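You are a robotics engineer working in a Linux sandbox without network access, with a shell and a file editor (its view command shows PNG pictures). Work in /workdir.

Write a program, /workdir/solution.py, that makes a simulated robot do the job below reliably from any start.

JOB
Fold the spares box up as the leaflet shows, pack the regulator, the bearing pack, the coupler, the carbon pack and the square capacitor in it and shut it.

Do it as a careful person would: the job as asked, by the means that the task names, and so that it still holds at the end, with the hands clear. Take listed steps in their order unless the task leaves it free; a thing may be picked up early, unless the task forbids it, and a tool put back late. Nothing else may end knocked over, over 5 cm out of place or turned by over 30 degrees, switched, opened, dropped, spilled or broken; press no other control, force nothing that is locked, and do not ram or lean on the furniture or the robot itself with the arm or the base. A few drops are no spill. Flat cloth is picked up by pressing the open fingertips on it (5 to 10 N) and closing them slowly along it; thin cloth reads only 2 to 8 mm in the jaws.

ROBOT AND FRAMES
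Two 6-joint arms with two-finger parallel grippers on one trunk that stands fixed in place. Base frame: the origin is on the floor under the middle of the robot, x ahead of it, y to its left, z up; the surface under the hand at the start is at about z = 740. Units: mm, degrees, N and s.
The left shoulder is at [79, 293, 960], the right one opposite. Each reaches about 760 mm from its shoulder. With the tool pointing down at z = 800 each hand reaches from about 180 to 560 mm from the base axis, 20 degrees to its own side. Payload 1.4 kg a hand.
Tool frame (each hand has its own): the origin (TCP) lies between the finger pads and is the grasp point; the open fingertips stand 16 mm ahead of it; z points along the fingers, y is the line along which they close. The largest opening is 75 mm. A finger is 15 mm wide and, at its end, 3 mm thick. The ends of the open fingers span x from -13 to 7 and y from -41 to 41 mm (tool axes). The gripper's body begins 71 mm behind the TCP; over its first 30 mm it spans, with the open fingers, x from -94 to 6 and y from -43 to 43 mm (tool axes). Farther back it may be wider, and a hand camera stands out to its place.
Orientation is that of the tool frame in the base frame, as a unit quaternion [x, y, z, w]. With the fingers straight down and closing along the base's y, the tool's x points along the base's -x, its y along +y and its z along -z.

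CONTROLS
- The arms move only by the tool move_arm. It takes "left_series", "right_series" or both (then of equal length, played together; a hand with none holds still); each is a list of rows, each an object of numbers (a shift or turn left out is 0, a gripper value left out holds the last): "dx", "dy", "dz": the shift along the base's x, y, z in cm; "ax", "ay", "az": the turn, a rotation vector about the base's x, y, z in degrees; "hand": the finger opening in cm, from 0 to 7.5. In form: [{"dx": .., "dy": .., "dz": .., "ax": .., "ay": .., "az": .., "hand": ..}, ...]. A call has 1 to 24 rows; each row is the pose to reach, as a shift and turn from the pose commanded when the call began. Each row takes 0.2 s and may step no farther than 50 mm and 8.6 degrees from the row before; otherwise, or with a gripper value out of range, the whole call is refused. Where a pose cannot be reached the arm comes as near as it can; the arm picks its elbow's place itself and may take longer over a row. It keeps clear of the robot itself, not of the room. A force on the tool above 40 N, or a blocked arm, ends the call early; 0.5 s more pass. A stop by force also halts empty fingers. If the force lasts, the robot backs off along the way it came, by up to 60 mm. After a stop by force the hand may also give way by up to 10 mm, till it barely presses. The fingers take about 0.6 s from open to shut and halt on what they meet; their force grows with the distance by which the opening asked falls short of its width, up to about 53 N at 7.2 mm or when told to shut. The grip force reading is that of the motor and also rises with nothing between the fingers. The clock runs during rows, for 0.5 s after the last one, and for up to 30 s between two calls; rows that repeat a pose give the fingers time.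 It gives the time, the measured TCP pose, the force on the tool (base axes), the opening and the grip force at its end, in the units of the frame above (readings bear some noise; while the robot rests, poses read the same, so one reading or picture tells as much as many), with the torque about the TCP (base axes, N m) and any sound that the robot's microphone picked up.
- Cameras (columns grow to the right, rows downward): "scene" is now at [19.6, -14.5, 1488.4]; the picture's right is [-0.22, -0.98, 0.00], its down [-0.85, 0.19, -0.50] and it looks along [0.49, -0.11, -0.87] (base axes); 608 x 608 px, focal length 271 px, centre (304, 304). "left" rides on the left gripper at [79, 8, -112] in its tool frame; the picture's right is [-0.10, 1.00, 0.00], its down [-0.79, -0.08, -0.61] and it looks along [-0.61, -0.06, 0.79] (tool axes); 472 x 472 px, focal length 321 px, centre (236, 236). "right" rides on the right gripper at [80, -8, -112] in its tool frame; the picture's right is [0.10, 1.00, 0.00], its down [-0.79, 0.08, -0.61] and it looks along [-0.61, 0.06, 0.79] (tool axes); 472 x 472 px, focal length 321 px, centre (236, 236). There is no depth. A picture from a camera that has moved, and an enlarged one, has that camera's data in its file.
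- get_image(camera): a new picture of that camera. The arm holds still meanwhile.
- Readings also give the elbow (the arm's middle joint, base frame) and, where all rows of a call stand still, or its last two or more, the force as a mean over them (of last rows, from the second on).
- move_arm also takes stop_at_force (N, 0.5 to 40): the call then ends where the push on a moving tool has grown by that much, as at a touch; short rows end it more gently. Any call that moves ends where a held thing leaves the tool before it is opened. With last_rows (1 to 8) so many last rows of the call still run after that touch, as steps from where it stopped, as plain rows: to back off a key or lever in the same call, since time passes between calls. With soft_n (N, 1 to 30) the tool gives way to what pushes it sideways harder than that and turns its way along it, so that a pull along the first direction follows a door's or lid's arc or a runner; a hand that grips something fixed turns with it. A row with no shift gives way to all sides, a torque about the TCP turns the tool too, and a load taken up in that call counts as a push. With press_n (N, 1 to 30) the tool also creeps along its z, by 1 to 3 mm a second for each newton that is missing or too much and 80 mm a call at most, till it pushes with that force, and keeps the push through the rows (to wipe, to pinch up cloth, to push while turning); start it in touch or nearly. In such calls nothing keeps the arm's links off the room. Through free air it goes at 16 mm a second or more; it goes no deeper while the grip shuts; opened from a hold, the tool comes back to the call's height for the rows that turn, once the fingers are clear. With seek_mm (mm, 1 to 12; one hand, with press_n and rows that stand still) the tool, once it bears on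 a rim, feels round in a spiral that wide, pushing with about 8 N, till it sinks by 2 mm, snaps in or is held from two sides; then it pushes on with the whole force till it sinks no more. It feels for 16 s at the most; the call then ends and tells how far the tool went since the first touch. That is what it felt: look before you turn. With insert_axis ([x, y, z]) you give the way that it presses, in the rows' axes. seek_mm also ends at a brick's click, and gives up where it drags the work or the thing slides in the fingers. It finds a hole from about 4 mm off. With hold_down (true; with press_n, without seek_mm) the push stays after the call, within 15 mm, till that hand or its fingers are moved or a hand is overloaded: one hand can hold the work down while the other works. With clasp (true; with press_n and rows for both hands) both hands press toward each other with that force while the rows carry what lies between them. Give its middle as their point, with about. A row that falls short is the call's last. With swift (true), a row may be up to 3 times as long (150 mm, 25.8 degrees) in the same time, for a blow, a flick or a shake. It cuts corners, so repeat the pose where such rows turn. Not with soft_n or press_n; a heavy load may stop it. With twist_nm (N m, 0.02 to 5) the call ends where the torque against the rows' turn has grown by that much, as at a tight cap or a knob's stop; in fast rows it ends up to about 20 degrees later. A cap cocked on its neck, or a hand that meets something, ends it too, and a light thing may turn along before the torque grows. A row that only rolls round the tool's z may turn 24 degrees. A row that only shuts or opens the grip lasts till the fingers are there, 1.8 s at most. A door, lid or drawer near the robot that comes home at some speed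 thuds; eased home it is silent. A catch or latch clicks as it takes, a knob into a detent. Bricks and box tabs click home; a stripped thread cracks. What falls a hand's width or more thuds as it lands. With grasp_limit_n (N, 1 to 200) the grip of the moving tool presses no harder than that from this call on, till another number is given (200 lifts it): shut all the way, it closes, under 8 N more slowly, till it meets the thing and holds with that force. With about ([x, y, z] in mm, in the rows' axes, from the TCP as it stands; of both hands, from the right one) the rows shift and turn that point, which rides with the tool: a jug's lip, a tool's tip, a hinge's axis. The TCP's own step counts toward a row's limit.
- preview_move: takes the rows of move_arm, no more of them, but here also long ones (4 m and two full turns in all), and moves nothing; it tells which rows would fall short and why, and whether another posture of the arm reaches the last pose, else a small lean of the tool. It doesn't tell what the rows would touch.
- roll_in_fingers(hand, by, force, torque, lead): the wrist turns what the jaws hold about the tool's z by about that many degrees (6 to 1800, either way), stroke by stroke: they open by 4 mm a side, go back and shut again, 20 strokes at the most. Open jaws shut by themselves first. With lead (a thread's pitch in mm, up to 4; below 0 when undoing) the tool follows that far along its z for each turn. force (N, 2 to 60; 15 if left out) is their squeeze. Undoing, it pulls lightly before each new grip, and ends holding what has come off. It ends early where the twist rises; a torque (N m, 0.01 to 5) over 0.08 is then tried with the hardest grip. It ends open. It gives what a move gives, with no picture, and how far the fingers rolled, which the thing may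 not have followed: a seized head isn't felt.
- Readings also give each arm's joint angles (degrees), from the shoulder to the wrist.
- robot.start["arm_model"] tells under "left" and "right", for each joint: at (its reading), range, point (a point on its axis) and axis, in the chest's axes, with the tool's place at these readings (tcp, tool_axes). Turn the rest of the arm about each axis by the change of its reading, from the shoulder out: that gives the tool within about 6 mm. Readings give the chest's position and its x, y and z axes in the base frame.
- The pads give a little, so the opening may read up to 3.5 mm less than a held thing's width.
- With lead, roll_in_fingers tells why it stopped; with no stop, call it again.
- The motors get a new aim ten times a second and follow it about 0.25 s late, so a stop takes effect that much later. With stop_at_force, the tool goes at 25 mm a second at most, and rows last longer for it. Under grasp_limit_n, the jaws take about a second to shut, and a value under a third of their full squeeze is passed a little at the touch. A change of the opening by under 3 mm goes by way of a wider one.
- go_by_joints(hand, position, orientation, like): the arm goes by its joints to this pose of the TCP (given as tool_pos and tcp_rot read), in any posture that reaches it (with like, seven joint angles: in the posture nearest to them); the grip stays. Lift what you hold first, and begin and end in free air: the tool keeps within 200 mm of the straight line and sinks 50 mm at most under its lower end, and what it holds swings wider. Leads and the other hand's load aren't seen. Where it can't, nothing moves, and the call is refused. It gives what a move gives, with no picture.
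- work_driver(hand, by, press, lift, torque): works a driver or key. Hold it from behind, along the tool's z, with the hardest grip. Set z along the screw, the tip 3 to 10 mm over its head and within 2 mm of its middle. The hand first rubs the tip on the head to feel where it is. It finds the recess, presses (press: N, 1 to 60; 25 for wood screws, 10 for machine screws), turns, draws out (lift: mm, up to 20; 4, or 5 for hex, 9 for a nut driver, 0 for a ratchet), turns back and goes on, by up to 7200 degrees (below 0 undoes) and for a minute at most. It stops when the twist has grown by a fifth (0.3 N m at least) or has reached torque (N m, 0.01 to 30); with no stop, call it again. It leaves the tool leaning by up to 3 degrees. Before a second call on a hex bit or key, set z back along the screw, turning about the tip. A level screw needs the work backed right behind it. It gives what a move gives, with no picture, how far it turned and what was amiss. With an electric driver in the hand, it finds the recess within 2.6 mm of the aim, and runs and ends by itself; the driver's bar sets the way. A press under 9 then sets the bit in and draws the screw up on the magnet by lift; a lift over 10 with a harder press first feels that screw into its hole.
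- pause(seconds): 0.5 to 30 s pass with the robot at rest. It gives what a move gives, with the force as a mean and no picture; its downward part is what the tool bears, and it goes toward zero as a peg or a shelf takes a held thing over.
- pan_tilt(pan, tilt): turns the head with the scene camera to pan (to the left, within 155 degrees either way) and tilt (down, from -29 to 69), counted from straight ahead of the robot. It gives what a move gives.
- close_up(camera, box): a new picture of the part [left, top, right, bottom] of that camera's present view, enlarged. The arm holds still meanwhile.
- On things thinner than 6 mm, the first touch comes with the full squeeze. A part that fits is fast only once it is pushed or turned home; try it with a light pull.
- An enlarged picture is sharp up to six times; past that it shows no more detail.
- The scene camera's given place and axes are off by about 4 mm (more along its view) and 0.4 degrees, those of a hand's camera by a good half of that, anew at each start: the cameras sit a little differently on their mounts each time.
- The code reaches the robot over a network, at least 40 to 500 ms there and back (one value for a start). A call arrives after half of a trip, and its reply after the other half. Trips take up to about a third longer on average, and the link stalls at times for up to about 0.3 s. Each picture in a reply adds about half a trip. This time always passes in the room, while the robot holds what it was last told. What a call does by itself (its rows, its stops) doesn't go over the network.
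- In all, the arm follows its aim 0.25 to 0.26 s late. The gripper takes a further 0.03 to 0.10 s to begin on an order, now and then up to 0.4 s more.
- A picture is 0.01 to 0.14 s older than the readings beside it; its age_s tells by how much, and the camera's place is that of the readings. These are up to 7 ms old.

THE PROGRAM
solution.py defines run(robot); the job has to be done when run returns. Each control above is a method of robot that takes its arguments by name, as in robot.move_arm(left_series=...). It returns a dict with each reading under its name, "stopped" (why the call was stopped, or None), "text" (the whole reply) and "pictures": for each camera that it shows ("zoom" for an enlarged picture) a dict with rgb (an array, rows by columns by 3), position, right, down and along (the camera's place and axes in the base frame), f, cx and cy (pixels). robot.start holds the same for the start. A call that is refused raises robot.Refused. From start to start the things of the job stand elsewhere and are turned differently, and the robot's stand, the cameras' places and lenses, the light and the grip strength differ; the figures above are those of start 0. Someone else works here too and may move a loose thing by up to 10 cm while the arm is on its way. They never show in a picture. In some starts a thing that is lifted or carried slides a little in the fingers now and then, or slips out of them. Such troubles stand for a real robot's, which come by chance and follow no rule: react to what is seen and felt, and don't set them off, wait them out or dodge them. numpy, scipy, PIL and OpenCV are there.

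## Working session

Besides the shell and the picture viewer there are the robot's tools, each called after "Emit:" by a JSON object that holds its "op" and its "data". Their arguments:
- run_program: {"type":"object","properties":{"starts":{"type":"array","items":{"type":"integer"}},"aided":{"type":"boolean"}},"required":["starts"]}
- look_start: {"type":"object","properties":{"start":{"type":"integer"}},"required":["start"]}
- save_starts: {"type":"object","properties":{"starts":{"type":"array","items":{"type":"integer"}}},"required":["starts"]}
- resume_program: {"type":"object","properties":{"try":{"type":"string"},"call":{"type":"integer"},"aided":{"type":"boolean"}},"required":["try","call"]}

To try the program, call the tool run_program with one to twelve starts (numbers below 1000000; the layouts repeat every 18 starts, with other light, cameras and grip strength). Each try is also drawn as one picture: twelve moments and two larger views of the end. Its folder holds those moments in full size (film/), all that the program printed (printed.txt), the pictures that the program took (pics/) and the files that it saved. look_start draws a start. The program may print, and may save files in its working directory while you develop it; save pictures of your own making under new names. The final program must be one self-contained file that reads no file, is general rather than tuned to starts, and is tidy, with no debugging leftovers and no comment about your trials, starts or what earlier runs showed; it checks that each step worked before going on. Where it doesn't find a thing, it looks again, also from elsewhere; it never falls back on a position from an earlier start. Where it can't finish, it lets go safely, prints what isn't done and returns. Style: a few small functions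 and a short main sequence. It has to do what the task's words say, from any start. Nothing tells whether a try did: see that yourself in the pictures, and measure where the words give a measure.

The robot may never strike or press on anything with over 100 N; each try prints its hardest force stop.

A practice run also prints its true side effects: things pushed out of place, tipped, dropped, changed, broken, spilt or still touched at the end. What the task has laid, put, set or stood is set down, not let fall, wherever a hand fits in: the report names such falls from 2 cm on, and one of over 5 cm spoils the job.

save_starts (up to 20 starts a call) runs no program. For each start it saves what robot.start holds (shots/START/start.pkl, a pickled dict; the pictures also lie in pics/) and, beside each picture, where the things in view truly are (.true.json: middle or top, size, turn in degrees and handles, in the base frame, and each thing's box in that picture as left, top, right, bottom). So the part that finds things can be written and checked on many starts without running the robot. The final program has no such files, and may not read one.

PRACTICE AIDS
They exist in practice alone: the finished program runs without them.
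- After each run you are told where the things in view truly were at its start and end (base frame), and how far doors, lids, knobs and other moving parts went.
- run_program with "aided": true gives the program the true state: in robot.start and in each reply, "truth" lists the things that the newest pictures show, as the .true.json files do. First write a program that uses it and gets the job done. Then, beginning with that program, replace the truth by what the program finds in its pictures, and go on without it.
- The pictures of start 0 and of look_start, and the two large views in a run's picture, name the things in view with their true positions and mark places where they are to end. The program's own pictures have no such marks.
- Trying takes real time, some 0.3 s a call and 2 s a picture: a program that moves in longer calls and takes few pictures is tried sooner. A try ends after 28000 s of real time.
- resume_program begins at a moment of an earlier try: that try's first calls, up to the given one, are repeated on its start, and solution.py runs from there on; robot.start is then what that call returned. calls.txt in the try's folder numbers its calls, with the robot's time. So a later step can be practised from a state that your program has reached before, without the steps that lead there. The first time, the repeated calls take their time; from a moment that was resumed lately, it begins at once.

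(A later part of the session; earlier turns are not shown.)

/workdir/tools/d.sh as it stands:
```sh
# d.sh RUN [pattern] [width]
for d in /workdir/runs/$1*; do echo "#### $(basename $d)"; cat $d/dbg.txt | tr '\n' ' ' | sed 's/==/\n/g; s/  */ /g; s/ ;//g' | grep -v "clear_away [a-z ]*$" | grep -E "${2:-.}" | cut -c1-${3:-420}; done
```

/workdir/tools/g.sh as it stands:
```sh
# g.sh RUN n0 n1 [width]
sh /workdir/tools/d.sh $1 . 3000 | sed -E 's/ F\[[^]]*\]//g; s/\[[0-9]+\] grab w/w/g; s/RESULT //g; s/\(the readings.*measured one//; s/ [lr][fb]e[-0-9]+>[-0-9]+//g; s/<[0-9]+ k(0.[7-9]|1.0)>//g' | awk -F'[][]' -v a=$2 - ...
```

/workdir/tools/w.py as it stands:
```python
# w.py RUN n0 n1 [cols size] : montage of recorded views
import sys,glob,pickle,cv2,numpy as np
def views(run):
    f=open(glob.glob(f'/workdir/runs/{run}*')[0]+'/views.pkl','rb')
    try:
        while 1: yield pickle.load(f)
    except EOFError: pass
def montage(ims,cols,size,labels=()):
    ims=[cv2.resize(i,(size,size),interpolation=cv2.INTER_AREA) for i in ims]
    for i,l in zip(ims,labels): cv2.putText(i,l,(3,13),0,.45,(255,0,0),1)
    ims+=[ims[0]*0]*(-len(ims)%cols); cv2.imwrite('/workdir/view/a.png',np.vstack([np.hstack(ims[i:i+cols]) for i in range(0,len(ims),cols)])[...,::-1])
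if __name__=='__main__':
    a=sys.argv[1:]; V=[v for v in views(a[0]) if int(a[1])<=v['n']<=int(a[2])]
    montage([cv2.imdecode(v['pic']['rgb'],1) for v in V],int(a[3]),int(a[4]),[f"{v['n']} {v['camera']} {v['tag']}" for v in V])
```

```bash
cd /workdir && python3 tools/w.py 098_start66 3 9 4 400; grep -o '"name": "[a-z ]*", "centre": [^]]*]' runs/098_start66/log.jsonl | sort -u | head -20; python3 - <<'E'
import json
T={}
for l in open('/workdir/runs/098_start66/log.jsonl'):
    for t in json.loads(l).get('truth',[]): T[t['name']]=t
for n,t in T.items():
    if 'centre' in t and not n.startswith('spares box '): print(n,t['centre'],t.get('yaw'))
E
```

```text
"name": "bearing pack", "centre": [592.0, 174.0, 749.0]
"name": "blue pole coil", "centre": [152.0, -635.0, 755.0]
"name": "carbon pack", "centre": [556.0, 54.0, 750.0]
"name": "coupler", "centre": [712.0, -67.0, 750.0]
"name": "red pole coil", "centre": [214.0, -698.0, 755.0]
"name": "red pole coil", "centre": [270.0, -643.0, 755.0]
"name": "regulator", "centre": [669.0, -109.0, 756.0]
"name": "spares box back wall", "centre": [373.0, -250.0, 741.0]
"name": "spares box front wall", "centre": [469.0, -62.0, 741.0]
"name": "spares box left back ear", "centre": [476.0, -302.0, 741.0]
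"name": "spares box left lid wing", "centre": [419.0, -390.0, 741.0]
"name": "spares box lid flap", "centre": [283.0, -425.0, 741.0]
"name": "spares box lid", "centre": [327.0, -339.0, 741.0]
"name": "spares box right back ear", "centre": [270.0, -197.0, 741.0]
"name": "spares box right front ear", "centre": [367.0, -8.0, 741.0]
"name": "spares box right lid wing", "centre": [232.0, -294.0, 741.0]
"name": "spares box right side", "centre": [318.0, -103.0, 741.0]
"name": "spares box wall top", "centre": [482.0, -37.0, 741.0]
"name": "spares box", "centre": [421.0, -156.0, 741.0]
"name": "square capacitor", "centre": [629.0, 18.0, 757.0]
spares box [421.0, -156.0, 741.0] 153.0
regulator [669.0, -109.0, 756.0] -48.0
bearing pack [592.0, 174.0, 749.0] 11.0
coupler [712.0, -67.0, 750.0] 134.0
carbon pack [556.0, 54.0, 750.0] 9.0
square capacitor [629.0, 18.0, 757.0] -178.0
red pole coil [214.0, -698.0, 755.0] -127.0
yellow pole coil [207.0, -580.0, 755.0] -140.0
blue pole coil [152.0, -635.0, 755.0] -129.0
```

View /workdir/view/a.png

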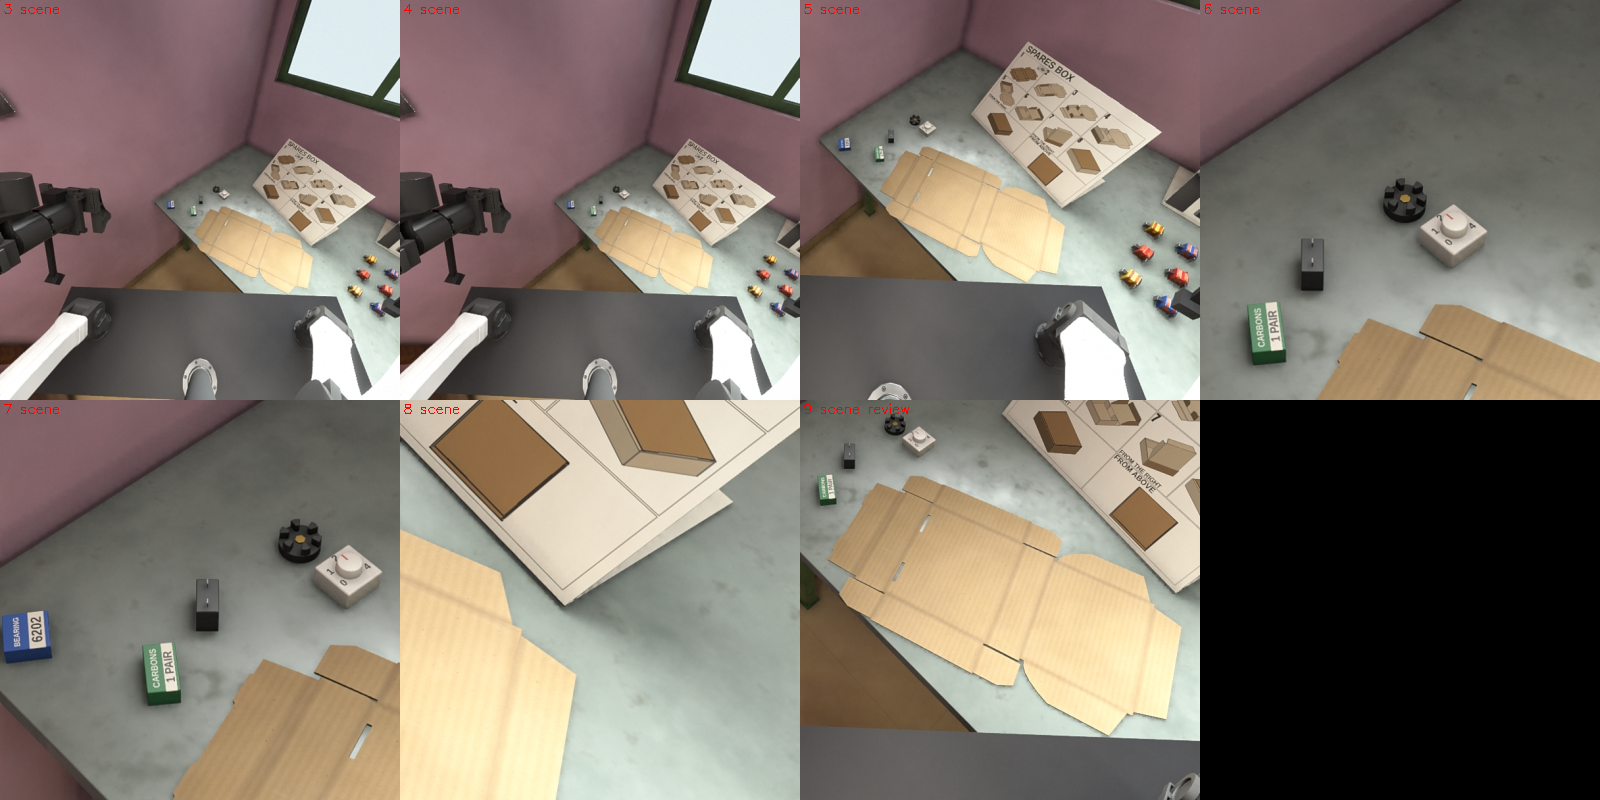

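```bash
cd /workdir && diff tools/src_094/survey.py src/survey.py | grep '^<' | cut -c1-220; for r in runs/09[348]_start*; do echo -n "$(basename $r | sed 's/_start/_/') "; head -1 $r/dbg.txt | grep -oE '(squ|car|cou|bea|reg) [0-9.]+ (\[[^]]*\])?' | tr '\n' ' ' | sed 's/  */ /g'; echo; done
```

```text
< MAP = grid((-200, -1000), (1200, 1000), CELL)
< def lookouts(rig):
<     """Pictures of the table in reach: from the head, then from each hand and the head as the arms swing about."""
<     reach = MAP[rig.room.bare & (np.min([np.linalg.norm(MAP - BASE[side], axis=2) for side in HANDS], axis=0) < 800)
<                 & (MAP[..., 0] > PLATE[1][0])]
<     for side, pan in product(HANDS, (-25, 25)):
<         pose = lookout(side, BASE[side] + rot(Z, pan) @ X * 500)
<         if ease(rig, side, [pose], card_spots(rig.state)) > 0:
<             travel(rig, side, pose)
<     for view in lookouts(rig):
<         found = [part for rough in sightings(rig, view, name, np.array([450, 0, TABLE]), 680, 2.5)[:3] if rough.score > 0.25
<         last = rig.room.parts.get(name)
093_36 squ 0.70 [-2 -1 1] car 0.78 [ 0 -2 2] cou 0.61 [ 2 -2 -31] bea 0.81 [ 0 -2 -1] reg 0.80 [ 0 -3 0] 
093_37 squ 0.51 [ -6 -10 -1] car 0.73 [ -5 -12 0] cou 0.60 [ -8 -14 -22] bea 0.51 [-6 -9 -3] reg 0.72 [ -4 -10 0] 
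093_38 squ 0.76 [-3 4 0] car 0.76 [-2 3 -1] cou 0.62 [ 2 4 -6] bea 0.73 [-2 4 0] reg 0.79 [-3 3 0] 
093_39 squ 0.74 [-3 -2 0] car 0.71 [-3 -2 2] cou 0.67 [-3 -3 15] bea 0.77 [-3 -4 0] reg 0.72 [-2 -2 -1] 
093_40 squ 0.75 [2 1 1] car 0.80 [4 0 0] cou 0.64 [ 2 2 40] bea 0.81 [6 0 0] reg 0.79 [ 2 2 -1] 
093_41 squ 0.76 [ 6 -3 0] car 0.64 [ 4 -4 0] cou 0.61 [ 1 -2 28] bea 0.72 [ 4 -6 0] reg 0.75 [ 2 -4 -1] 
093_45 squ 0.79 [14 7 0] car 0.73 [18 8 1] cou 0.55 [ 12 6 -41] bea 0.69 [16 6 -1] reg 0.80 [18 6 2] 
093_47 squ 0.78 [ 4 10 1] car 0.77 [ 2 11 0] cou 0.63 [ 4 12 -41] bea 0.80 [ 4 10 0] reg 0.76 [ 4 10 2] 
093_48 squ 0.50 [-6 -1 -2] car 0.61 [-5 0 -1] cou 0.61 [-10 0 -44] bea 0.75 [-7 -1 1] reg 0.71 [-4 0 2] 
093_50 squ 0.62 [-1 -4 0] car 0.76 [ 0 -4 -2] cou 0.62 [-2 -5 2] bea 0.78 [ 0 -4 -1] reg 0.78 [ 0 -5 1] 
093_51 squ 0.83 [ 8 -5 0] car 0.78 [4 0 0] cou 0.62 [ 2 -3 36] bea 0.75 [ 4 -2 -1] reg 0.85 [ 7 -2 -1] 
093_53 squ 0.63 [6 2 1] car 0.74 [9 2 1] cou 0.60 [ 5 3 43] bea 0.81 [6 2 2] reg 0.79 [8 3 2] 
094_42 squ 0.76 [ 4 -2 -1] car 0.77 [2 0 2] cou 0.59 [ 0 0 -36] bea 0.81 [ 1 -2 -1] reg 0.80 [ 2 -2 2] 
094_43 squ 0.67 [-2 -8 -3] car 0.76 [-2 -8 1] cou 0.63 [-2 -8 35] bea 0.69 [-3 -9 0] reg 0.78 [-1 -7 1] 
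094_44 squ 0.80 [ 8 -5 -2] car 0.79 [ 9 -4 0] cou 0.60 [ 9 -6 -44] bea 0.83 [ 6 -4 -1] reg 0.79 [ 7 -2 -2] 
094_46 squ 0.73 [4 4 0] car 0.78 [ 5 2 -1] cou 0.63 [ 7 4 37] bea 0.79 [ 5 3 -1] reg 0.77 [4 3 2] 
094_49 squ 0.79 [-6 -2 0] car 0.69 [-4 -3 -2] cou 0.61 [ -4 -4 -44] bea 0.76 [-6 -4 -2] reg 0.80 [-4 -4 -2] 
094_52 squ 0.77 [-2 0 -2] car 0.69 [-2 -2 -1] cou 0.62 [ -1 0 -22] bea 0.78 [-2 -2 1] reg 0.75 [-1 -2 1] 
094_54 squ 0.71 [0 2 1] car 0.79 [0 2 2] cou 0.61 [ -4 0 -31] bea 0.80 [ 0 2 -1] reg 0.79 [0 2 0] 
094_55 squ 0.76 [10 12 -1] car 0.70 [12 14 0] cou 0.59 [ 6 10 -22] bea 0.80 [10 10 1] reg 0.80 [8 9 0] 
094_63 squ 0.78 [-5 -4 0] car 0.72 [-6 -4 1] cou 0.65 [ -6 -2 -41] bea 0.78 [-6 -3 -1] reg 0.76 [-7 -3 2] 
094_65 squ 0.75 [-4 2 1] car 0.76 [-4 4 0] cou 0.62 [ -4 2 -41] bea 0.76 [-2 2 0] reg 0.72 [-3 2 2] 
094_68 squ 0.82 [ 6 -8 0] car 0.78 [ 8 -7 2] cou 0.64 [ 2 -6 2] bea 0.80 [ 4 -6 -1] reg 0.81 [ 4 -6 1] 
094_71 squ 0.65 [ 3 -5 1] car 0.70 [ 6 -6 1] cou 0.62 [ 6 -6 43] bea 0.80 [ 4 -5 2] reg 0.80 [ 4 -6 2] 
098_56 squ 0.76 [-6 4 0] car 0.75 [-6 2 -1] cou 0.62 [ 0 2 -6] bea 0.71 [-5 3 0] reg 0.77 [-6 -1 0] 
098_57 squ 0.77 [-5 3 0] car 0.65 [-4 4 -2] cou 0.68 [-1 2 15] bea 0.80 [-4 2 0] reg 0.79 [-4 4 3] 
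098_58 squ 0.75 [5 6 1] car 0.80 [6 6 0] cou 0.63 [ 6 6 40] bea 0.82 [8 6 0] reg 0.80 [ 4 6 -1] 
098_59 squ 0.77 [0 0 0] car 0.69 [0 0 0] cou 0.64 [-3 0 28] bea 0.79 [0 0 0] reg 0.77 [ 0 0 -1] 
098_61 squ 0.71 [ 4 2 -3] car 0.80 [4 2 1] cou 0.63 [ 6 2 35] bea 0.71 [4 1 0] reg 0.81 [6 2 1] 
098_62 squ 0.75 [-14 0 2] car 0.76 [-14 -1 0] cou 0.62 [-12 0 -44] bea 0.79 [-13 0 -1] reg 0.73 [-12 0 -2] 
098_66 squ 0.43 [-4 4 -2] 
098_69 squ 0.70 [-1 -2 0] car 0.71 [ 2 -2 0] cou 0.60 [-4 0 36] bea 0.66 [ 1 -2 -1] reg 0.72 [ 0 -2 -1] 
098_81 squ 0.77 [-8 2 0] car 0.71 [-11 4 1] cou 0.63 [ -9 5 -41] bea 0.75 [-10 4 -1] reg 0.76 [-11 6 2] 
098_83 squ 0.78 [ 2 -12 1] car 0.79 [ 2 -12 0] cou 0.63 [ 4 -12 -41] bea 0.80 [ 2 -12 0] reg 0.77 [ 4 -12 2] 
098_86 squ 0.55 [-4 2 0] car 0.75 [-4 0 -2] cou 0.60 [-6 0 2] bea 0.72 [-4 2 -1] reg 0.76 [-4 0 1] 
098_89 squ 0.61 [-1 0 1] car 0.71 [ 0 -1 1] cou 0.61 [-2 0 43] bea 0.80 [0 0 2] reg 0.79 [ 2 0 -2] 
```

```bash
cd /workdir && python3 - <<'E'
import json,glob
for r in sorted(glob.glob('runs/09[348]_start*'),key=lambda r:int(r.split('start')[1])%18):
    for l in open(r+'/log.jsonl'):
        t=[t for t in json.loads(l).get('truth',[]) if t['name']=='square capacitor']
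        if t: print(int(r.split('start')[1])%18,t[0].get('size'),end='; '); break
E
echo; sh tools/g.sh 098_start81 640 730 420; sh tools/g.sh 098_start81 935 1130 420
```

```text
0 [38.0, 20.0, 34.0]; 0 [38.0, 20.0, 34.0]; 1 [38.0, 20.0, 34.0]; 1 [38.0, 20.0, 34.0]; 2 [38.0, 20.0, 34.0]; 2 [38.0, 20.0, 34.0]; 3 [38.0, 20.0, 34.0]; 3 [38.0, 20.0, 34.0]; 4 [38.0, 20.0, 34.0]; 4 [38.0, 20.0, 34.0]; 5 [38.0, 20.0, 34.0]; 5 [38.0, 20.0, 34.0]; 6 [38.0, 20.0, 34.0]; 7 [38.0, 20.0, 34.0]; 7 [38.0, 20.0, 34.0]; 8 [38.0, 20.0, 34.0]; 8 [38.0, 20.0, 34.0]; 9 [38.0, 20.0, 34.0]; 9 [38.0, 20.0, 34.0]; 9 [38.0, 20.0, 34.0]; 10 [38.0, 20.0, 34.0]; 11 [38.0, 20.0, 34.0]; 11 [38.0, 20.0, 34.0]; 11 [38.0, 20.0, 34.0]; 12 [38.0, 20.0, 34.0]; 12 [38.0, 20.0, 34.0]; 13 [38.0, 20.0, 34.0]; 14 [38.0, 20.0, 34.0]; 14 [38.0, 20.0, 34.0]; 14 [38.0, 20.0, 34.0]; 15 [38.0, 20.0, 34.0]; 15 [38.0, 20.0, 34.0]; 16 [38.0, 20.0, 34.0]; 17 [38.0, 20.0, 34.0]; 17 [38.0, 20.0, 34.0]; 17 [38.0, 20.0, 34.0]; 
 [653] grab right lid wing 
 [653] clear_away bearing pack plan l20 le=12 tu=0 tw=0 ti=0 sh=0 | l20 le=12 ti=0 tu=180 go=0 h0.74 [ 5 7 -1]; h0.72 [ 5 7 -1]; w39 w39 w39 h0.65 [4 3 0]; 
 [669] clear_away coupler plan l20 le=30 tu=40 tw=0 ti=0 sh=0 | l16 le=30 ti=0 tu=270 go=1 h0.50 [ 9 4 -39]; h0.48 [ 16 2 -39]; h0.61 [ -3 12 -39]; h0.57 [ 8 4 -39]; w39 w39 w39 h0.62 [ 9 8 -34]; 
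 [692] clear_away carbon pack [702] box [500, -16, 86] plan l17 al=15 fl=0 sk=-15 | r11 x=-50 y=-25 ro=0 le=15 sw=0 w32 g1 at[ 93 199 49] dp[3 3 0] box [500, -16, 86] l=-1 rlw=3 SLACK (left hand): the held thing left SLACK (left hand): the held thing left w21 g4 at[ 93 198 53] dp[0 3 0] box [500, -17, 87] rlw=13 w13 g4 at[ 94 196 57] dp[0 3 0] box [500, -18, 87] l=-2 rlw=25 SLACK (left hand): the held thing left w5 g
 [941] pack carbon pack <942 k0.1 wt88>81 iw92>98[ 33 81 -17]> <943 k0.9 wt88>81 iw92>98> [943] box [446, -83, 160] iw=92 wt=88 plan l8 le=48 tu=180 tw=24 ti=-20 sh=10 | l20 le=48 ti=-20 tu=90 go=7 h0.65 [-5 3 1]; h0.66 [-2 2 1]; w0 the carbon pack is not in the jaws car 0.73 [6 2 1]; 
 [957] pack carbon pack <958 k0.9 wt88>81 iw92>98> [958] box [446, -83, 160] plan l1 le=55 tu=180 tw=24 ti=-20 sh=10 | l19 le=55 ti=-20 tu=105 go=7 h0.58 [ 4 -1 1]; h0.58 [ 5 -1 1]; w0 the carbon pack is not in the jaws car 0.73 [ 6 2 -1]; 
 [972] pack carbon pack <973 k0.9 wt88>81 iw92>98> [973] box [446, -83, 160] plan l-4 le=52 tu=180 tw=24 ti=-20 sh=5 | l18 le=52 ti=-20 tu=120 go=7 h0.60 [ 5 -1 -1]; h0.60 [ 5 0 -1]; w0 the carbon pack is not in the jaws car 0.72 [ 6 1 -1]; 
 [987] pack carbon pack <988 k0.9 wt88>81 iw92>98> [988] box [446, -83, 160] plan l2 le=55 tu=180 tw=16 ti=-20 sh=10 | l17 le=55 ti=-20 tu=90 go=6 h0.70 [ 4 0 -1]; h0.70 [ 4 0 -1]; w0 the carbon pack is not in the jaws car 0.64 [ 5 0 -2]; 
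 [1002] pack carbon pack <1003 k0.9 wt88>81 iw92>98> [1003] box [446, -83, 160] plan l-14 le=55 tu=180 tw=40 ti=0 sh=10 | l-3 le=55 ti=0 tu=60 go=3 h0.55 [5 1 2]; h0.54 [7 0 2]; the left arm was stopped: : row 6 (row 6: the arm is stretched; short by 13.0 mm and 3.0 degrees) right_tool_pos: [212.2, -454 car 0.65 [5 0 2]; 
 [1017] pack carbon pack <1018 k0.8 wt88>81 iw92>98> [1018] box [446, -83, 160] plan l-17 le=55 tu=180 tw=32 ti=0 sh=0 | l-17 le=55 tu=180 tw=32 ti=0 sh=0 the carbon pack is out of reach car 0.64 [5 0 2]; 
 [1020] pack carbon pack <1021 k0.9 wt88>81 iw92>98> [1021] box [446, -83, 160] plan l-13 le=55 tu=180 tw=40 ti=0 sh=5 | l-2 le=55 ti=0 tu=60 go=2 h0.63 [6 0 2]; h0.63 [ 7 -1 2]; w0 the carbon pack is not in the jaws the left arm was stopped: : row 2 (row 2: the arm is stretched; short by 23.0 mm and 1.0 degrees) right_tool_pos: [212.2, -454 ATTEMPT Trouble('the left arm was stopped: : row 2 (row 2: the arm is stretc
 [1053] pack carbon pack <1054 k1.0 wt88>81 iw92>98> [1054] box [420, -37, 146] plan l-13 le=55 tu=180 tw=40 ti=0 sh=10 | l-2 le=55 ti=0 tu=75 go=0 h0.51 [ -4 -1 -10]; the carbon pack has moved car 0.58 [ 5 0 -2]; 
 [1063] pack carbon pack <1064 k1.0 wt88>81 iw92>98> [1064] box [420, -37, 146] plan l-32 le=55 tu=180 tw=24 ti=-20 sh=10 | l-32 le=55 tu=180 tw=24 ti=-20 sh=10 the carbon pack is out of reach car 0.59 [ 6 0 -2]; 
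 [1066] pack carbon pack <1067 k0.9 wt88>81 iw92>98> [1067] box [420, -37, 146] plan l-35 le=55 tu=180 tw=24 ti=-20 sh=5 | l-35 le=55 tu=180 tw=24 ti=-20 sh=5 the carbon pack is out of reach car 0.58 [ 6 0 -2]; 
 [1070] pack carbon pack <1071 k1.0 wt88>81 iw92>98> [1071] box [420, -37, 146] plan l-31 le=55 tu=180 tw=16 ti=-20 sh=5 | l-31 le=55 tu=180 tw=16 ti=-20 sh=5 the carbon pack is out of reach car 0.58 [ 6 0 -2]; 
 [1074] pack carbon pack <1075 k0.9 wt88>81 iw92>98> [1075] box [420, -37, 146] plan l-32 le=55 tu=180 tw=24 ti=-20 sh=10 | l-32 le=55 tu=180 tw=24 ti=-20 sh=10 the carbon pack is out of reach car 0.59 [ 6 0 -2]; 
 [1078] pack carbon pack <1079 k0.9 wt88>81 iw92>98> [1079] box [420, -37, 146] plan l-37 le=55 tu=180 tw=24 ti=-20 sh=10 | l-37 le=55 tu=180 tw=24 ti=-20 sh=10 the carbon pack is out of reach car 0.58 [ 6 0 -2]; 
 [1082] pack carbon pack <1083 k0.9 wt88>81 iw92>98> [1083] box [420, -37, 146] plan l-37 le=55 tu=180 tw=32 ti=-20 sh=10 | l-37 le=55 tu=180 tw=32 ti=-20 sh=10 the carbon pack is out of reach car 0.58 [ 6 0 -2]; 
 [1086] pack carbon pack <1087 k0.9 wt88>81 iw92>98> [1087] box [420, -37, 146] plan l-34 le=55 tu=180 tw=32 ti=-20 sh=10 | l-34 le=55 tu=180 tw=32 ti=-20 sh=10 the carbon pack is out of reach car 0.58 [ 5 0 -2]; the carbon pack could not be moved ATTEMPT Trouble('the carbon pack could not be moved') [('attempt', 1997), ('pack_parts', 1984), ('handle', 1929)] <1091 k0.9 wt88>81 iw92>98> [1091] box [420, -37, 146] pla
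 [1091] pack carbon pack <1092 k1.0 wt88>81 iw92>98> [1092] box [420, -37, 146] plan l-34 le=55 tu=180 tw=24 ti=-20 sh=10 | l-34 le=55 tu=180 tw=24 ti=-20 sh=10 the carbon pack is out of reach car 0.58 [ 6 0 -2]; 
 [1094] pack carbon pack <1095 k0.9 wt88>81 iw92>98> [1095] box [420, -37, 146] plan l-33 le=55 tu=180 tw=24 ti=-20 sh=10 | l-33 le=55 tu=180 tw=24 ti=-20 sh=10 the carbon pack is out of reach car 0.58 [ 6 0 -2]; 
 [1098] pack carbon pack <1099 k0.9 wt88>81 iw92>98> [1099] box [420, -37, 146] plan l-35 le=55 tu=180 tw=24 ti=-20 sh=5 | l-35 le=55 tu=180 tw=24 ti=-20 sh=5 the carbon pack is out of reach car 0.59 [ 6 0 -2]; 
 [1102] pack carbon pack <1103 k0.9 wt88>81 iw92>98> [1103] box [420, -37, 146] plan l-31 le=55 tu=180 tw=16 ti=-20 sh=5 | l-31 le=55 tu=180 tw=16 ti=-20 sh=5 the carbon pack is out of reach car 0.58 [ 5 0 -2]; 
 [1106] pack carbon pack <1107 k0.9 wt88>81 iw92>98> [1107] box [420, -37, 146] plan l-31 le=55 tu=180 tw=24 ti=-20 sh=10 | l-31 le=55 tu=180 tw=24 ti=-20 sh=10 the carbon pack is out of reach car 0.58 [ 6 0 -2]; 
 [1109] pack carbon pack <1110 k0.9 wt88>81 iw92>98> [1110] box [420, -37, 146] plan l-37 le=55 tu=180 tw=24 ti=-20 sh=10 | l-37 le=55 tu=180 tw=24 ti=-20 sh=10 the carbon pack is out of reach car 0.58 [ 6 0 -2]; 
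 [1113] pack carbon pack <1114 k0.9 wt88>81 iw92>98> [1114] box [420, -37, 146] plan l-37 le=55 tu=180 tw=32 ti=-20 sh=10 | l-37 le=55 tu=180 tw=32 ti=-20 sh=10 the carbon pack is out of reach car 0.57 [ 6 0 -2]; 
 [1117] pack carbon pack <1118 k0.9 wt88>81 iw92>98> [1118] box [420, -37, 146] plan l-34 le=55 tu=180 tw=32 ti=-20 sh=10 | l-34 le=55 tu=180 tw=32 ti=-20 sh=10 the carbon pack is out of reach car 0.58 [ 6 0 -2]; the carbon pack could not be moved ATTEMPT Trouble('the carbon pack could not be moved') [('attempt', 1997), ('pack_parts', 1984), ('handle', 1929)] <1122 k1.0 wt88>81 iw92>98> [1122] box [420, -37, 146] END
```

```bash
cd /workdir && sh tools/g.sh 098_start86 880 1150 420
```

```text
 [886] pack regulator [887] box [402, -117, 26] plan r20 le=12 tu=0 tw=0 | r8 le=12 ti=0 tu=270 tw=0 go=0 h0.81 [ 1 -6 1]; h0.81 [ 2 -7 1]; w43 w43 <901 k0.2 [ 26 -81 -6]> w43 h0.90 [ 6 -2 -1]; 
 [906] pack bearing pack <907 k0.2 [ 36 -74 -3]> [908] box [366, -42, 29] plan l10 le=22 tu=270 tw=0 ti=-20 sh=10 | l20 le=22 ti=-20 tu=270 go=9 h0.46 [ 8 -5 0]; h0.44 [ 7 -4 0]; w0 the bearing pack is not in the jaws bea 0.72 [ 3 -3 -2]; 
 [922] pack bearing pack [923] box [366, -42, 29] plan l9 le=30 tu=270 tw=8 ti=-20 sh=0 | l19 le=30 ti=-20 tu=0 go=9 h0.45 [ 2 -2 -2]; h0.45 [ 1 -1 -2]; w40 w40 w40 h0.68 [ 4 0 -1]; 
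 [940] pack bearing pack [941] box [366, -42, 29] plan l18 le=22 tu=270 tw=8 ti=0 sh=0 | l18 le=22 ti=0 tu=300 go=9 h0.66 [ 3 -4 -1]; h0.64 [ 5 -5 -1]; w41 w41 w41 h0.55 [ 2 -1 -3]; 
 [958] pack bearing pack [959] box [366, -42, 29] plan l17 le=22 tu=270 tw=-8 ti=0 sh=5 | l20 le=22 ti=0 tu=270 go=9 h0.47 [ 1 -1 -3]; h0.47 [ 1 0 -3]; w40 w40 w40 h0.52 [ 2 0 -2]; 
 [976] pack bearing pack [977] box [366, -42, 29] plan l17 le=22 tu=0 tw=0 ti=20 sh=0 | l17 le=22 ti=20 tu=345 go=9 h0.75 [ 4 1 -2]; h0.76 [ 6 0 -2]; w40 w40 w40 h0.72 [ 4 1 -2]; 
 [994] pack bearing pack [995] box [366, -42, 29] plan r-6 le=22 tu=0 tw=0 | r-9 le=22 ti=0 tu=90 tw=0 go=0 the right arm was stopped: stopped in row 13 (right hand): the force on the tool passed its limit at 40 N  bea 0.76 [ 3 -2 -2]; 
 [1001] pack bearing pack [1002] box [363, -15, 28] bw=25 plan l18 le=22 tu=270 tw=0 | l3 le=22 ti=0 tu=270 tw=0 go=0 h0.51 [ 2 -2 -2]; h0.50 [ 2 -2 -2]; w40 w40 w40 
 [1021] pack coupler [1022] box [363, -15, 28] plan l15 le=12 tu=300 tw=0 | l19 le=12 ti=0 tu=0 tw=0 go=0 h0.46 [ 7 -2 2]; h0.54 [-12 15 2]; the coupler is not under the hand cou 0.60 [ 1 -3 2]; 
 [1039] pack coupler [1040] box [363, -15, 28] plan l10 le=12 tu=310 tw=0 | l17 le=12 ti=0 tu=0 tw=0 go=0 h0.44 [13 -5 2]; h0.40 [21 1 2]; the coupler is not under the hand cou 0.60 [ 1 -2 2]; 
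 [1057] pack coupler [1058] box [363, -15, 28] plan l10 le=12 tu=300 tw=0 | l17 le=12 ti=0 tu=0 tw=0 go=0 h0.46 [18 -7 2]; h0.46 [15 -5 2]; w38 w38 w38 h0.53 [ 6 0 -2]; 
 [1078] pack carbon pack [1079] box [345, -24, 23] plan r16 le=52 tu=270 tw=0 sh=5 | r20 le=52 ti=0 tu=30 go=8 h0.47 [ 3 -7 -2]; h0.42 [ 3 -2 -2]; h0.42 [ 3 -3 -2]; w0 the carbon pack is not in the jaws car 0.76 [ 4 -4 -2]; 
 [1096] pack carbon pack [1100] box [345, -24, 23] plan r12 le=52 tu=270 tw=0 sh=5 | r19 le=52 ti=0 tu=75 go=5 h0.36 [ 5 -2 -2]; h0.40 [ 6 -2 -2]; w0 the carbon pack is not in the jaws car 0.75 [ 4 -4 -2]; 
 [1114] pack carbon pack [1118] box [345, -24, 23] plan r12 le=52 tu=270 tw=0 sh=5 | r18 le=52 ti=0 tu=60 go=11 h0.42 [ 5 -2 -2]; h0.39 [ 6 -1 -2]; w0 the carbon pack is not in the jaws car 0.76 [ 4 -4 -2]; 
 [1132] pack carbon pack [1136] box [345, -24, 23] plan r10 le=52 tu=270 tw=0 sh=5 | r19 le=52 ti=0 tu=45 go=11 h0.41 [ 5 -3 -2]; h0.41 [ 6 -3 -2]; w0 the carbon pack is not in the jaws car 0.76 [ 4 -4 -2]; 
 [1150] pack carbon pack [1154] box [345, -24, 23] plan r14 le=52 tu=270 tw=0 sh=5 | r14 le=52 ti=0 tu=60 go=9 h0.40 [ 5 -2 -2]; h0.41 [ 6 -1 -2]; w0 the carbon pack is not in the jaws car 0.76 [ 4 -4 -2]; 
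```

```bash
cd /workdir && cat tools/jj.py; python3 tools/jj.py 098_start81 | cut -c1-260 | head -12; python3 tools/jj.py 098_start86 | cut -c1-260 | head -8; cat > tools/mv.py <<'E'
import json,sys,glob,numpy as np
last={}
for l in open(glob.glob('/workdir/runs/%s*'%sys.argv[1])[0]+'/log.jsonl'):
    d=json.loads(l)
    for t in d.get('truth',[]):
        if t['name'] in('regulator','bearing pack','coupler','carbon pack','square capacitor'):
            c=np.array(t['centre'])
            if t['name'] not in last or np.abs(c-last[t['name']][-1][1]).max()>4: last.setdefault(t['name'],[]).append((d['n'],c,t.get('yaw')))
for n,v in last.items(): print(n,' '.join('[%d]%d,%d,%d/%d'%(k,*c,y) for k,c,y in v if c[2]<775))
E
python3 tools/mv.py 098_start81; python3 tools/mv.py 098_start86
```

```text
# jj.py RUN : what happened to a part around each 'not in the jaws'
import json,sys,glob,re
for run in sorted(glob.glob(f'/workdir/runs/{sys.argv[1]}_*')):
    txt=open(run+'/dbg.txt').read()
    for blk in txt.split('\n== ')[1:]:
        m=re.search(r'the ([a-z ]+) is not in the jaws',blk)
        if m:
            n0=int(re.match(r'\[(\d+)',blk)[1]); out=[]; last=None
            for l in open(run+'/log.jsonl'):
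                d=json.loads(l)
                if n0<=d['n']<=n0+18:
                    for t in d.get('truth',[]):
                        if t['name']==m[1]:
                            c=tuple(int(v) for v in t['centre'])
                            if c!=last: out.append(f"{d['n']}:{c}")
                            last=c
            print(run[-11:],m[1],re.findall(r'w\d+',blk),' '.join(out[:5]))
regulator [1]673,-111,756/-20 [872]355,75,756/87 [893]489,-64,759/53 [933]456,-121,759/73 [937]474,-139,759/70 [1044]433,-98,759/56
bearing pack [1]558,-21,749/1 [75]564,-19,752/-9 [78]490,139,749/-9 [665]430,160,749/-144 [913]525,2,752/-128 [933]467,-46,752/-108 [937]490,-65,752/-111 [1044]466,-30,753/-125
coupler [1]499,-57,750/131 [61]560,101,751/129 [687]549,155,751/124 [1043]510,43,750/-70
carbon pack [1]686,62,750/-29 [997]696,78,750/-26 [1030]704,89,750/-34
square capacitor [1]516,206,757/76 [930]523,207,760/69 [931]517,219,750/64
regulator [1]441,86,756/101 [93]635,-77,756/114 [389]404,-558,756/35 [902]342,-99,760/-64 [997]335,-75,759/-66 [1074]316,-83,759/-70 [1234]341,-111,759/-79 [1345]505,-194,759/-22 [1355]507,-189,759/-22 [1356]529,-166,762/22
bearing pack [1]506,18,749/-5 [76]575,67,749/-34 [917]579,72,749/-37 [932]580,67,750/-49 [935]520,40,749/9 [953]516,43,749/55 [971]520,38,749/34 [989]516,41,750/30 [1018]337,-29,763/-5 [1074]317,-37,763/-10 [1234]350,-65,763/-19 [1345]472,-162,763/38 [1355]474,-156,763/38 [1356]482,-165,769/82 [1357]481,-165,763/82
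coupler [1]531,113,750/-92 [1067]540,115,751/-84 [1074]373,-12,763/3 [1075]351,-18,753/2 [1233]357,-15,753/1 [1234]388,-51,754/-7 [1345]482,-121,753/50 [1355]483,-115,753/50 [1356]460,-129,761/94 [1357]459,-129,753/93
carbon pack [1]675,-10,750/106
square capacitor [1]539,-152,757/40 [60]615,-155,757/24 [372]360,-472,757/-99
```

```bash
cd /workdir && cat tools/picks.py; grep -ho "plan [lr][-0-9]* le=\(43\|48\|52\|55\) tu=[0-9]* tw=[-0-9]* \(ti=[-0-9]* \)\?sh=[0-9]* |[^w]* w[0-9]*" runs/09[1-7]*/dbg.txt | sed 's/|.* w/ w/; s/plan //' | tr '\n' ';' | cut -c1-2500; echo; grep -ho "plan [lr][-0-9]* le=\(43\|48\|52\|55\) tu=[0-9]* tw=[-0-9]* \(ti=[-0-9]* \)\?sh=[0-9]* |[^w]* w[0-9]*" runs/098_start{5*,6*,83,89}/dbg.txt | sed 's/|.* w/ w/; s/plan //' | tr '\n' ';' | cut -c1-1000
```

```text
import re,glob,sys,collections
ok=collections.Counter()
for f in sorted(glob.glob('/workdir/runs/%s*/dbg.txt'%sys.argv[1])):
    for b in open(f).read().split('\n== '):
        m=re.match(r'\[(\d+)\] (pack|clear_away) (\w\w\w).*?plan (\w-?\d+) le=(-?\d+) sp=30 tu=(\d+) tw=(-?\d+)(?: ti=(-?\d+) sh=(\d+))?',b,re.S)
        if not m: continue
        w=re.findall(r' w(\d+)',b[m.end():].split('\n[')[0])[:3]; e=re.search(r'not in the jaws|not under|has moved|was stopped|out of reach',b)
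        if not e and int(m[5])<45 and abs(int(m[7]))<10 and m[8] in(None,'0') and m[9] in (None,'0'): ok[m[3]]+=1
        else: print(f[14:26].replace('_start','/').split('/d')[0],*[x for x in m.groups() if x not in(None,'pack','clear_away')],'w',*w,e[0][-6:] if e else 'OK',end=' | ')
print(ok)
```

```bash
cd /workdir && sed -i 's/ sp=30//' tools/picks.py && sed -i 's/if not e and int(m\[5\])<45.*: ok/if not e and int(m[5])<40: ok/' tools/picks.py && python3 tools/picks.py 09[1-4] | cut -c1-3000; python3 tools/picks.py 098_start[56] | cut -c1-1500;  python3 tools/picks.py 098_start8[39] | cut -c1-1500; python3 tools/w.py 098_start86 1080 1088 4 400
```

```text
091/22/ 824 reg r6 36 0 0 w  under | 091/22/ 886 car r20 36 270 0 w 49 49 49  under | 091/24/ 807 bea l1 36 270 0 w 40 40 40  under | 091/24/ 828 cou r4 55 30 0 20 10 w 41 41 40 OK | 091/25/ 383 car r17 43 0 8 0 0 w 27 27 27 OK | 091/26/ 976 squ r14 52 0 8 20 5 w 20 19 19 OK | 091/27/ 353 cou r20 43 40 0 0 0 w 39 39 39 OK | 091/27/ 369 car l12 55 180 16 -20 5 w 29 29 29 OK | 091/27/ 383 squ l10 0 180 16 20 0 w  moved | 091/27/ 847 reg r6 43 270 32 20 10 w 64 64 63 OK | 091/27/ 927 car r16 52 270 0 w  moved | 091/27/ 936 car r15 48 270 0 w 49 49 49 OK | 091/29/ 854 cou l10 48 340 0 0 10 w 38 38 38 OK | 091/31/ 789 cou r10 52 20 0 0 10 w 39 39 39 OK | 091/32/ 42 bea l20 30 270 0 0 0 w  moved | 091/32/ 56 bea l20 30 270 0 0 0 w  moved | 091/32/ 70 bea l20 30 270 0 0 0 w  under | 091/32/ 76 bea l20 30 270 0 0 0 w  moved | 091/32/ 90 bea l20 30 270 0 0 0 w  moved | 091/32/ 100 bea l20 30 270 0 0 0 w  under | 091/32/ 107 bea l20 30 270 0 0 0 w  under | 091/32/ 113 bea l20 30 270 0 0 0 w  moved | 091/32/ 127 bea l20 30 270 0 0 0 w  moved | 091/32/ 141 bea l20 30 270 0 0 0 w  moved | 091/32/ 155 bea l20 30 270 0 0 0 w  moved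 | 091/32/ 165 bea l20 30 270 0 0 0 w  moved | 091/32/ 180 bea l20 30 270 0 0 0 w  moved | 091/32/ 194 bea l20 30 270 0 0 0 w  moved | 091/32/ 208 bea l20 30 270 0 0 0 w  moved | 091/32/ 216 bea l20 30 270 0 0 0 w  moved | 091/32/ 230 bea l20 30 270 0 0 0 w  moved | 091/32/ 259 reg r20 30 0 0 0 0 w  moved | 091/32/ 277 reg r20 30 0 0 0 0 w  moved | 091/32/ 295 reg r20 30 0 0 0 0 w  moved | 091/32/ 313 reg r20 30 0 0 0 0 w  moved | 091/32/ 331 reg r20 30 0 0 0 0 w  moved | 091/32/ 349 reg r20 30 0 0 0 0 w  moved | 091/33/ 833 reg l14 48 270 0 20 10 w  moved | 091/33/ 852 reg l16 48 270 0 20 5 w  moved | 091/33/ 871 reg l16 48 270 0 20 5 w  moved | 091/33/ 890 reg l16 48 270 0 20 5 w  moved | 091/33/ 909 reg l16 48 270 0 20 5 w  moved | 091/33/ 924 reg l16 48 270 0 20 5 w  moved | 091/33/ 944 reg l16 48 270 0 20 5 w  moved | 091/33/ 963 reg l16 48 270 0 20 5 w  moved | 091/33/ 982 reg l16 48 270 0 20 5 w 47 0 e jaws | 091/33/ 1005 reg l12 43 270 -8 20 10 w  moved | 091/33/ 1024 reg l12 43 270 -8 20 10 w  moved | 091/33/ 1043 reg l12 43 270 -8 20 10 w  moved | 091/33/ 1063 reg l12 43 270 -8 20 10 w  moved | 091/33/ 1082 reg l12 43 270 -8 20 10 w  moved | 091/33/ 1101 reg l12 43 270 -8 20 10 w 45 45 45 OK | 091/33/ 1190 squ r1 55 270 0 w 38 38 38 OK | 091/33/ 1206 squ l8 12 270 0 w 37 37 37  under | 091/34/ 802 squ r-3 55 270 0 w 38 38 38 OK | 091/35/ 825 reg r7 55 0 -16 20 10 w  moved | 091/35/ 838 reg r-1 55 0 -8 20 10 w  moved | 091/35/ 851 reg r-1 55 0 -8 20 10 w  moved | 091/35/ 864 reg r-1 55 0 -16 20 10 w  moved | 091/35/ 883 reg r-1 55 0 -8 20 10 w  moved | 091/35/ 896 reg r-1 55 0 -16 20 10 w  moved | 091/35/ 916 reg r-1 55 0 -8 20 10 w  moved | 091/35/ 929 reg r-1 55 0 -8 20 10 w  moved | 091/35/ 942 reg r-1 55 0 -16 20 10 w 47 47 47 OK | 091/35/ 1023 car r20 48 270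 0 w 49 49 49 OK | 091/35/ 1055 squ l17 12 180 0 w 0 e jaws | 09
098/56/ 66 reg l20 12 0 0 0 0 w 10 e jaws | 098/56/ 96 bea r16 43 0 0 20 5 w 41 41 41 OK | 098/56/ 559 bea r19 43 0 0 0 5 w 40 40 40 OK | 098/56/ 579 squ r10 43 0 -40 0 5 w 40 40 40 OK | 098/57/ 1067 car r-7 55 0 -24 20 10 w 29 28 28 OK | 098/58/ 83 reg r20 36 0 0 0 0 w 4 e jaws | 098/62/ 50 bea r20 22 0 0 0 0 w 3 e jaws | 098/62/ 506 squ r19 48 0 0 0 0 w 20 20 20 OK | 098/62/ 523 car r11 43 0 0 20 10 w 28 28 28 OK | 098/69/ 84 car l18 22 180 -8 0 0 w  moved | 098/69/ 980 reg l8 48 270 0 20 0 w  under | 098/69/ 992 reg l9 48 270 0 20 10 w  under | 098/69/ 1004 reg l12 52 270 0 0 0 w  moved | 098/69/ 1016 reg l10 48 270 0 0 10 w  under | 098/69/ 1028 reg l8 48 270 0 20 10 w  under | 098/69/ 1040 reg l13 52 270 8 20 0 w 0 e jaws | 098/69/ 1057 reg r11 52 0 -32 20 5 w 46 46 46 OK | 098/69/ 1160 squ r8 55 270 0 w 37 37 37 OK | 098/69/ 1178 squ l18 22 180 0 w  moved | Counter({'cou': 12, 'reg': 11, 'car': 10, 'bea': 10, 'squ': 8})
098/83/ 987 cou l9 55 340 0 -20 10 w 41 41 41 OK | 098/89/ 795 reg r8 55 0 -8 20 10 w 35 35 35 OK | 098/89/ 878 car r8 43 270 0 w 49 49 49 OK | Counter({'reg': 3, 'car': 3, 'bea': 3, 'cou': 3, 'squ': 3})
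```

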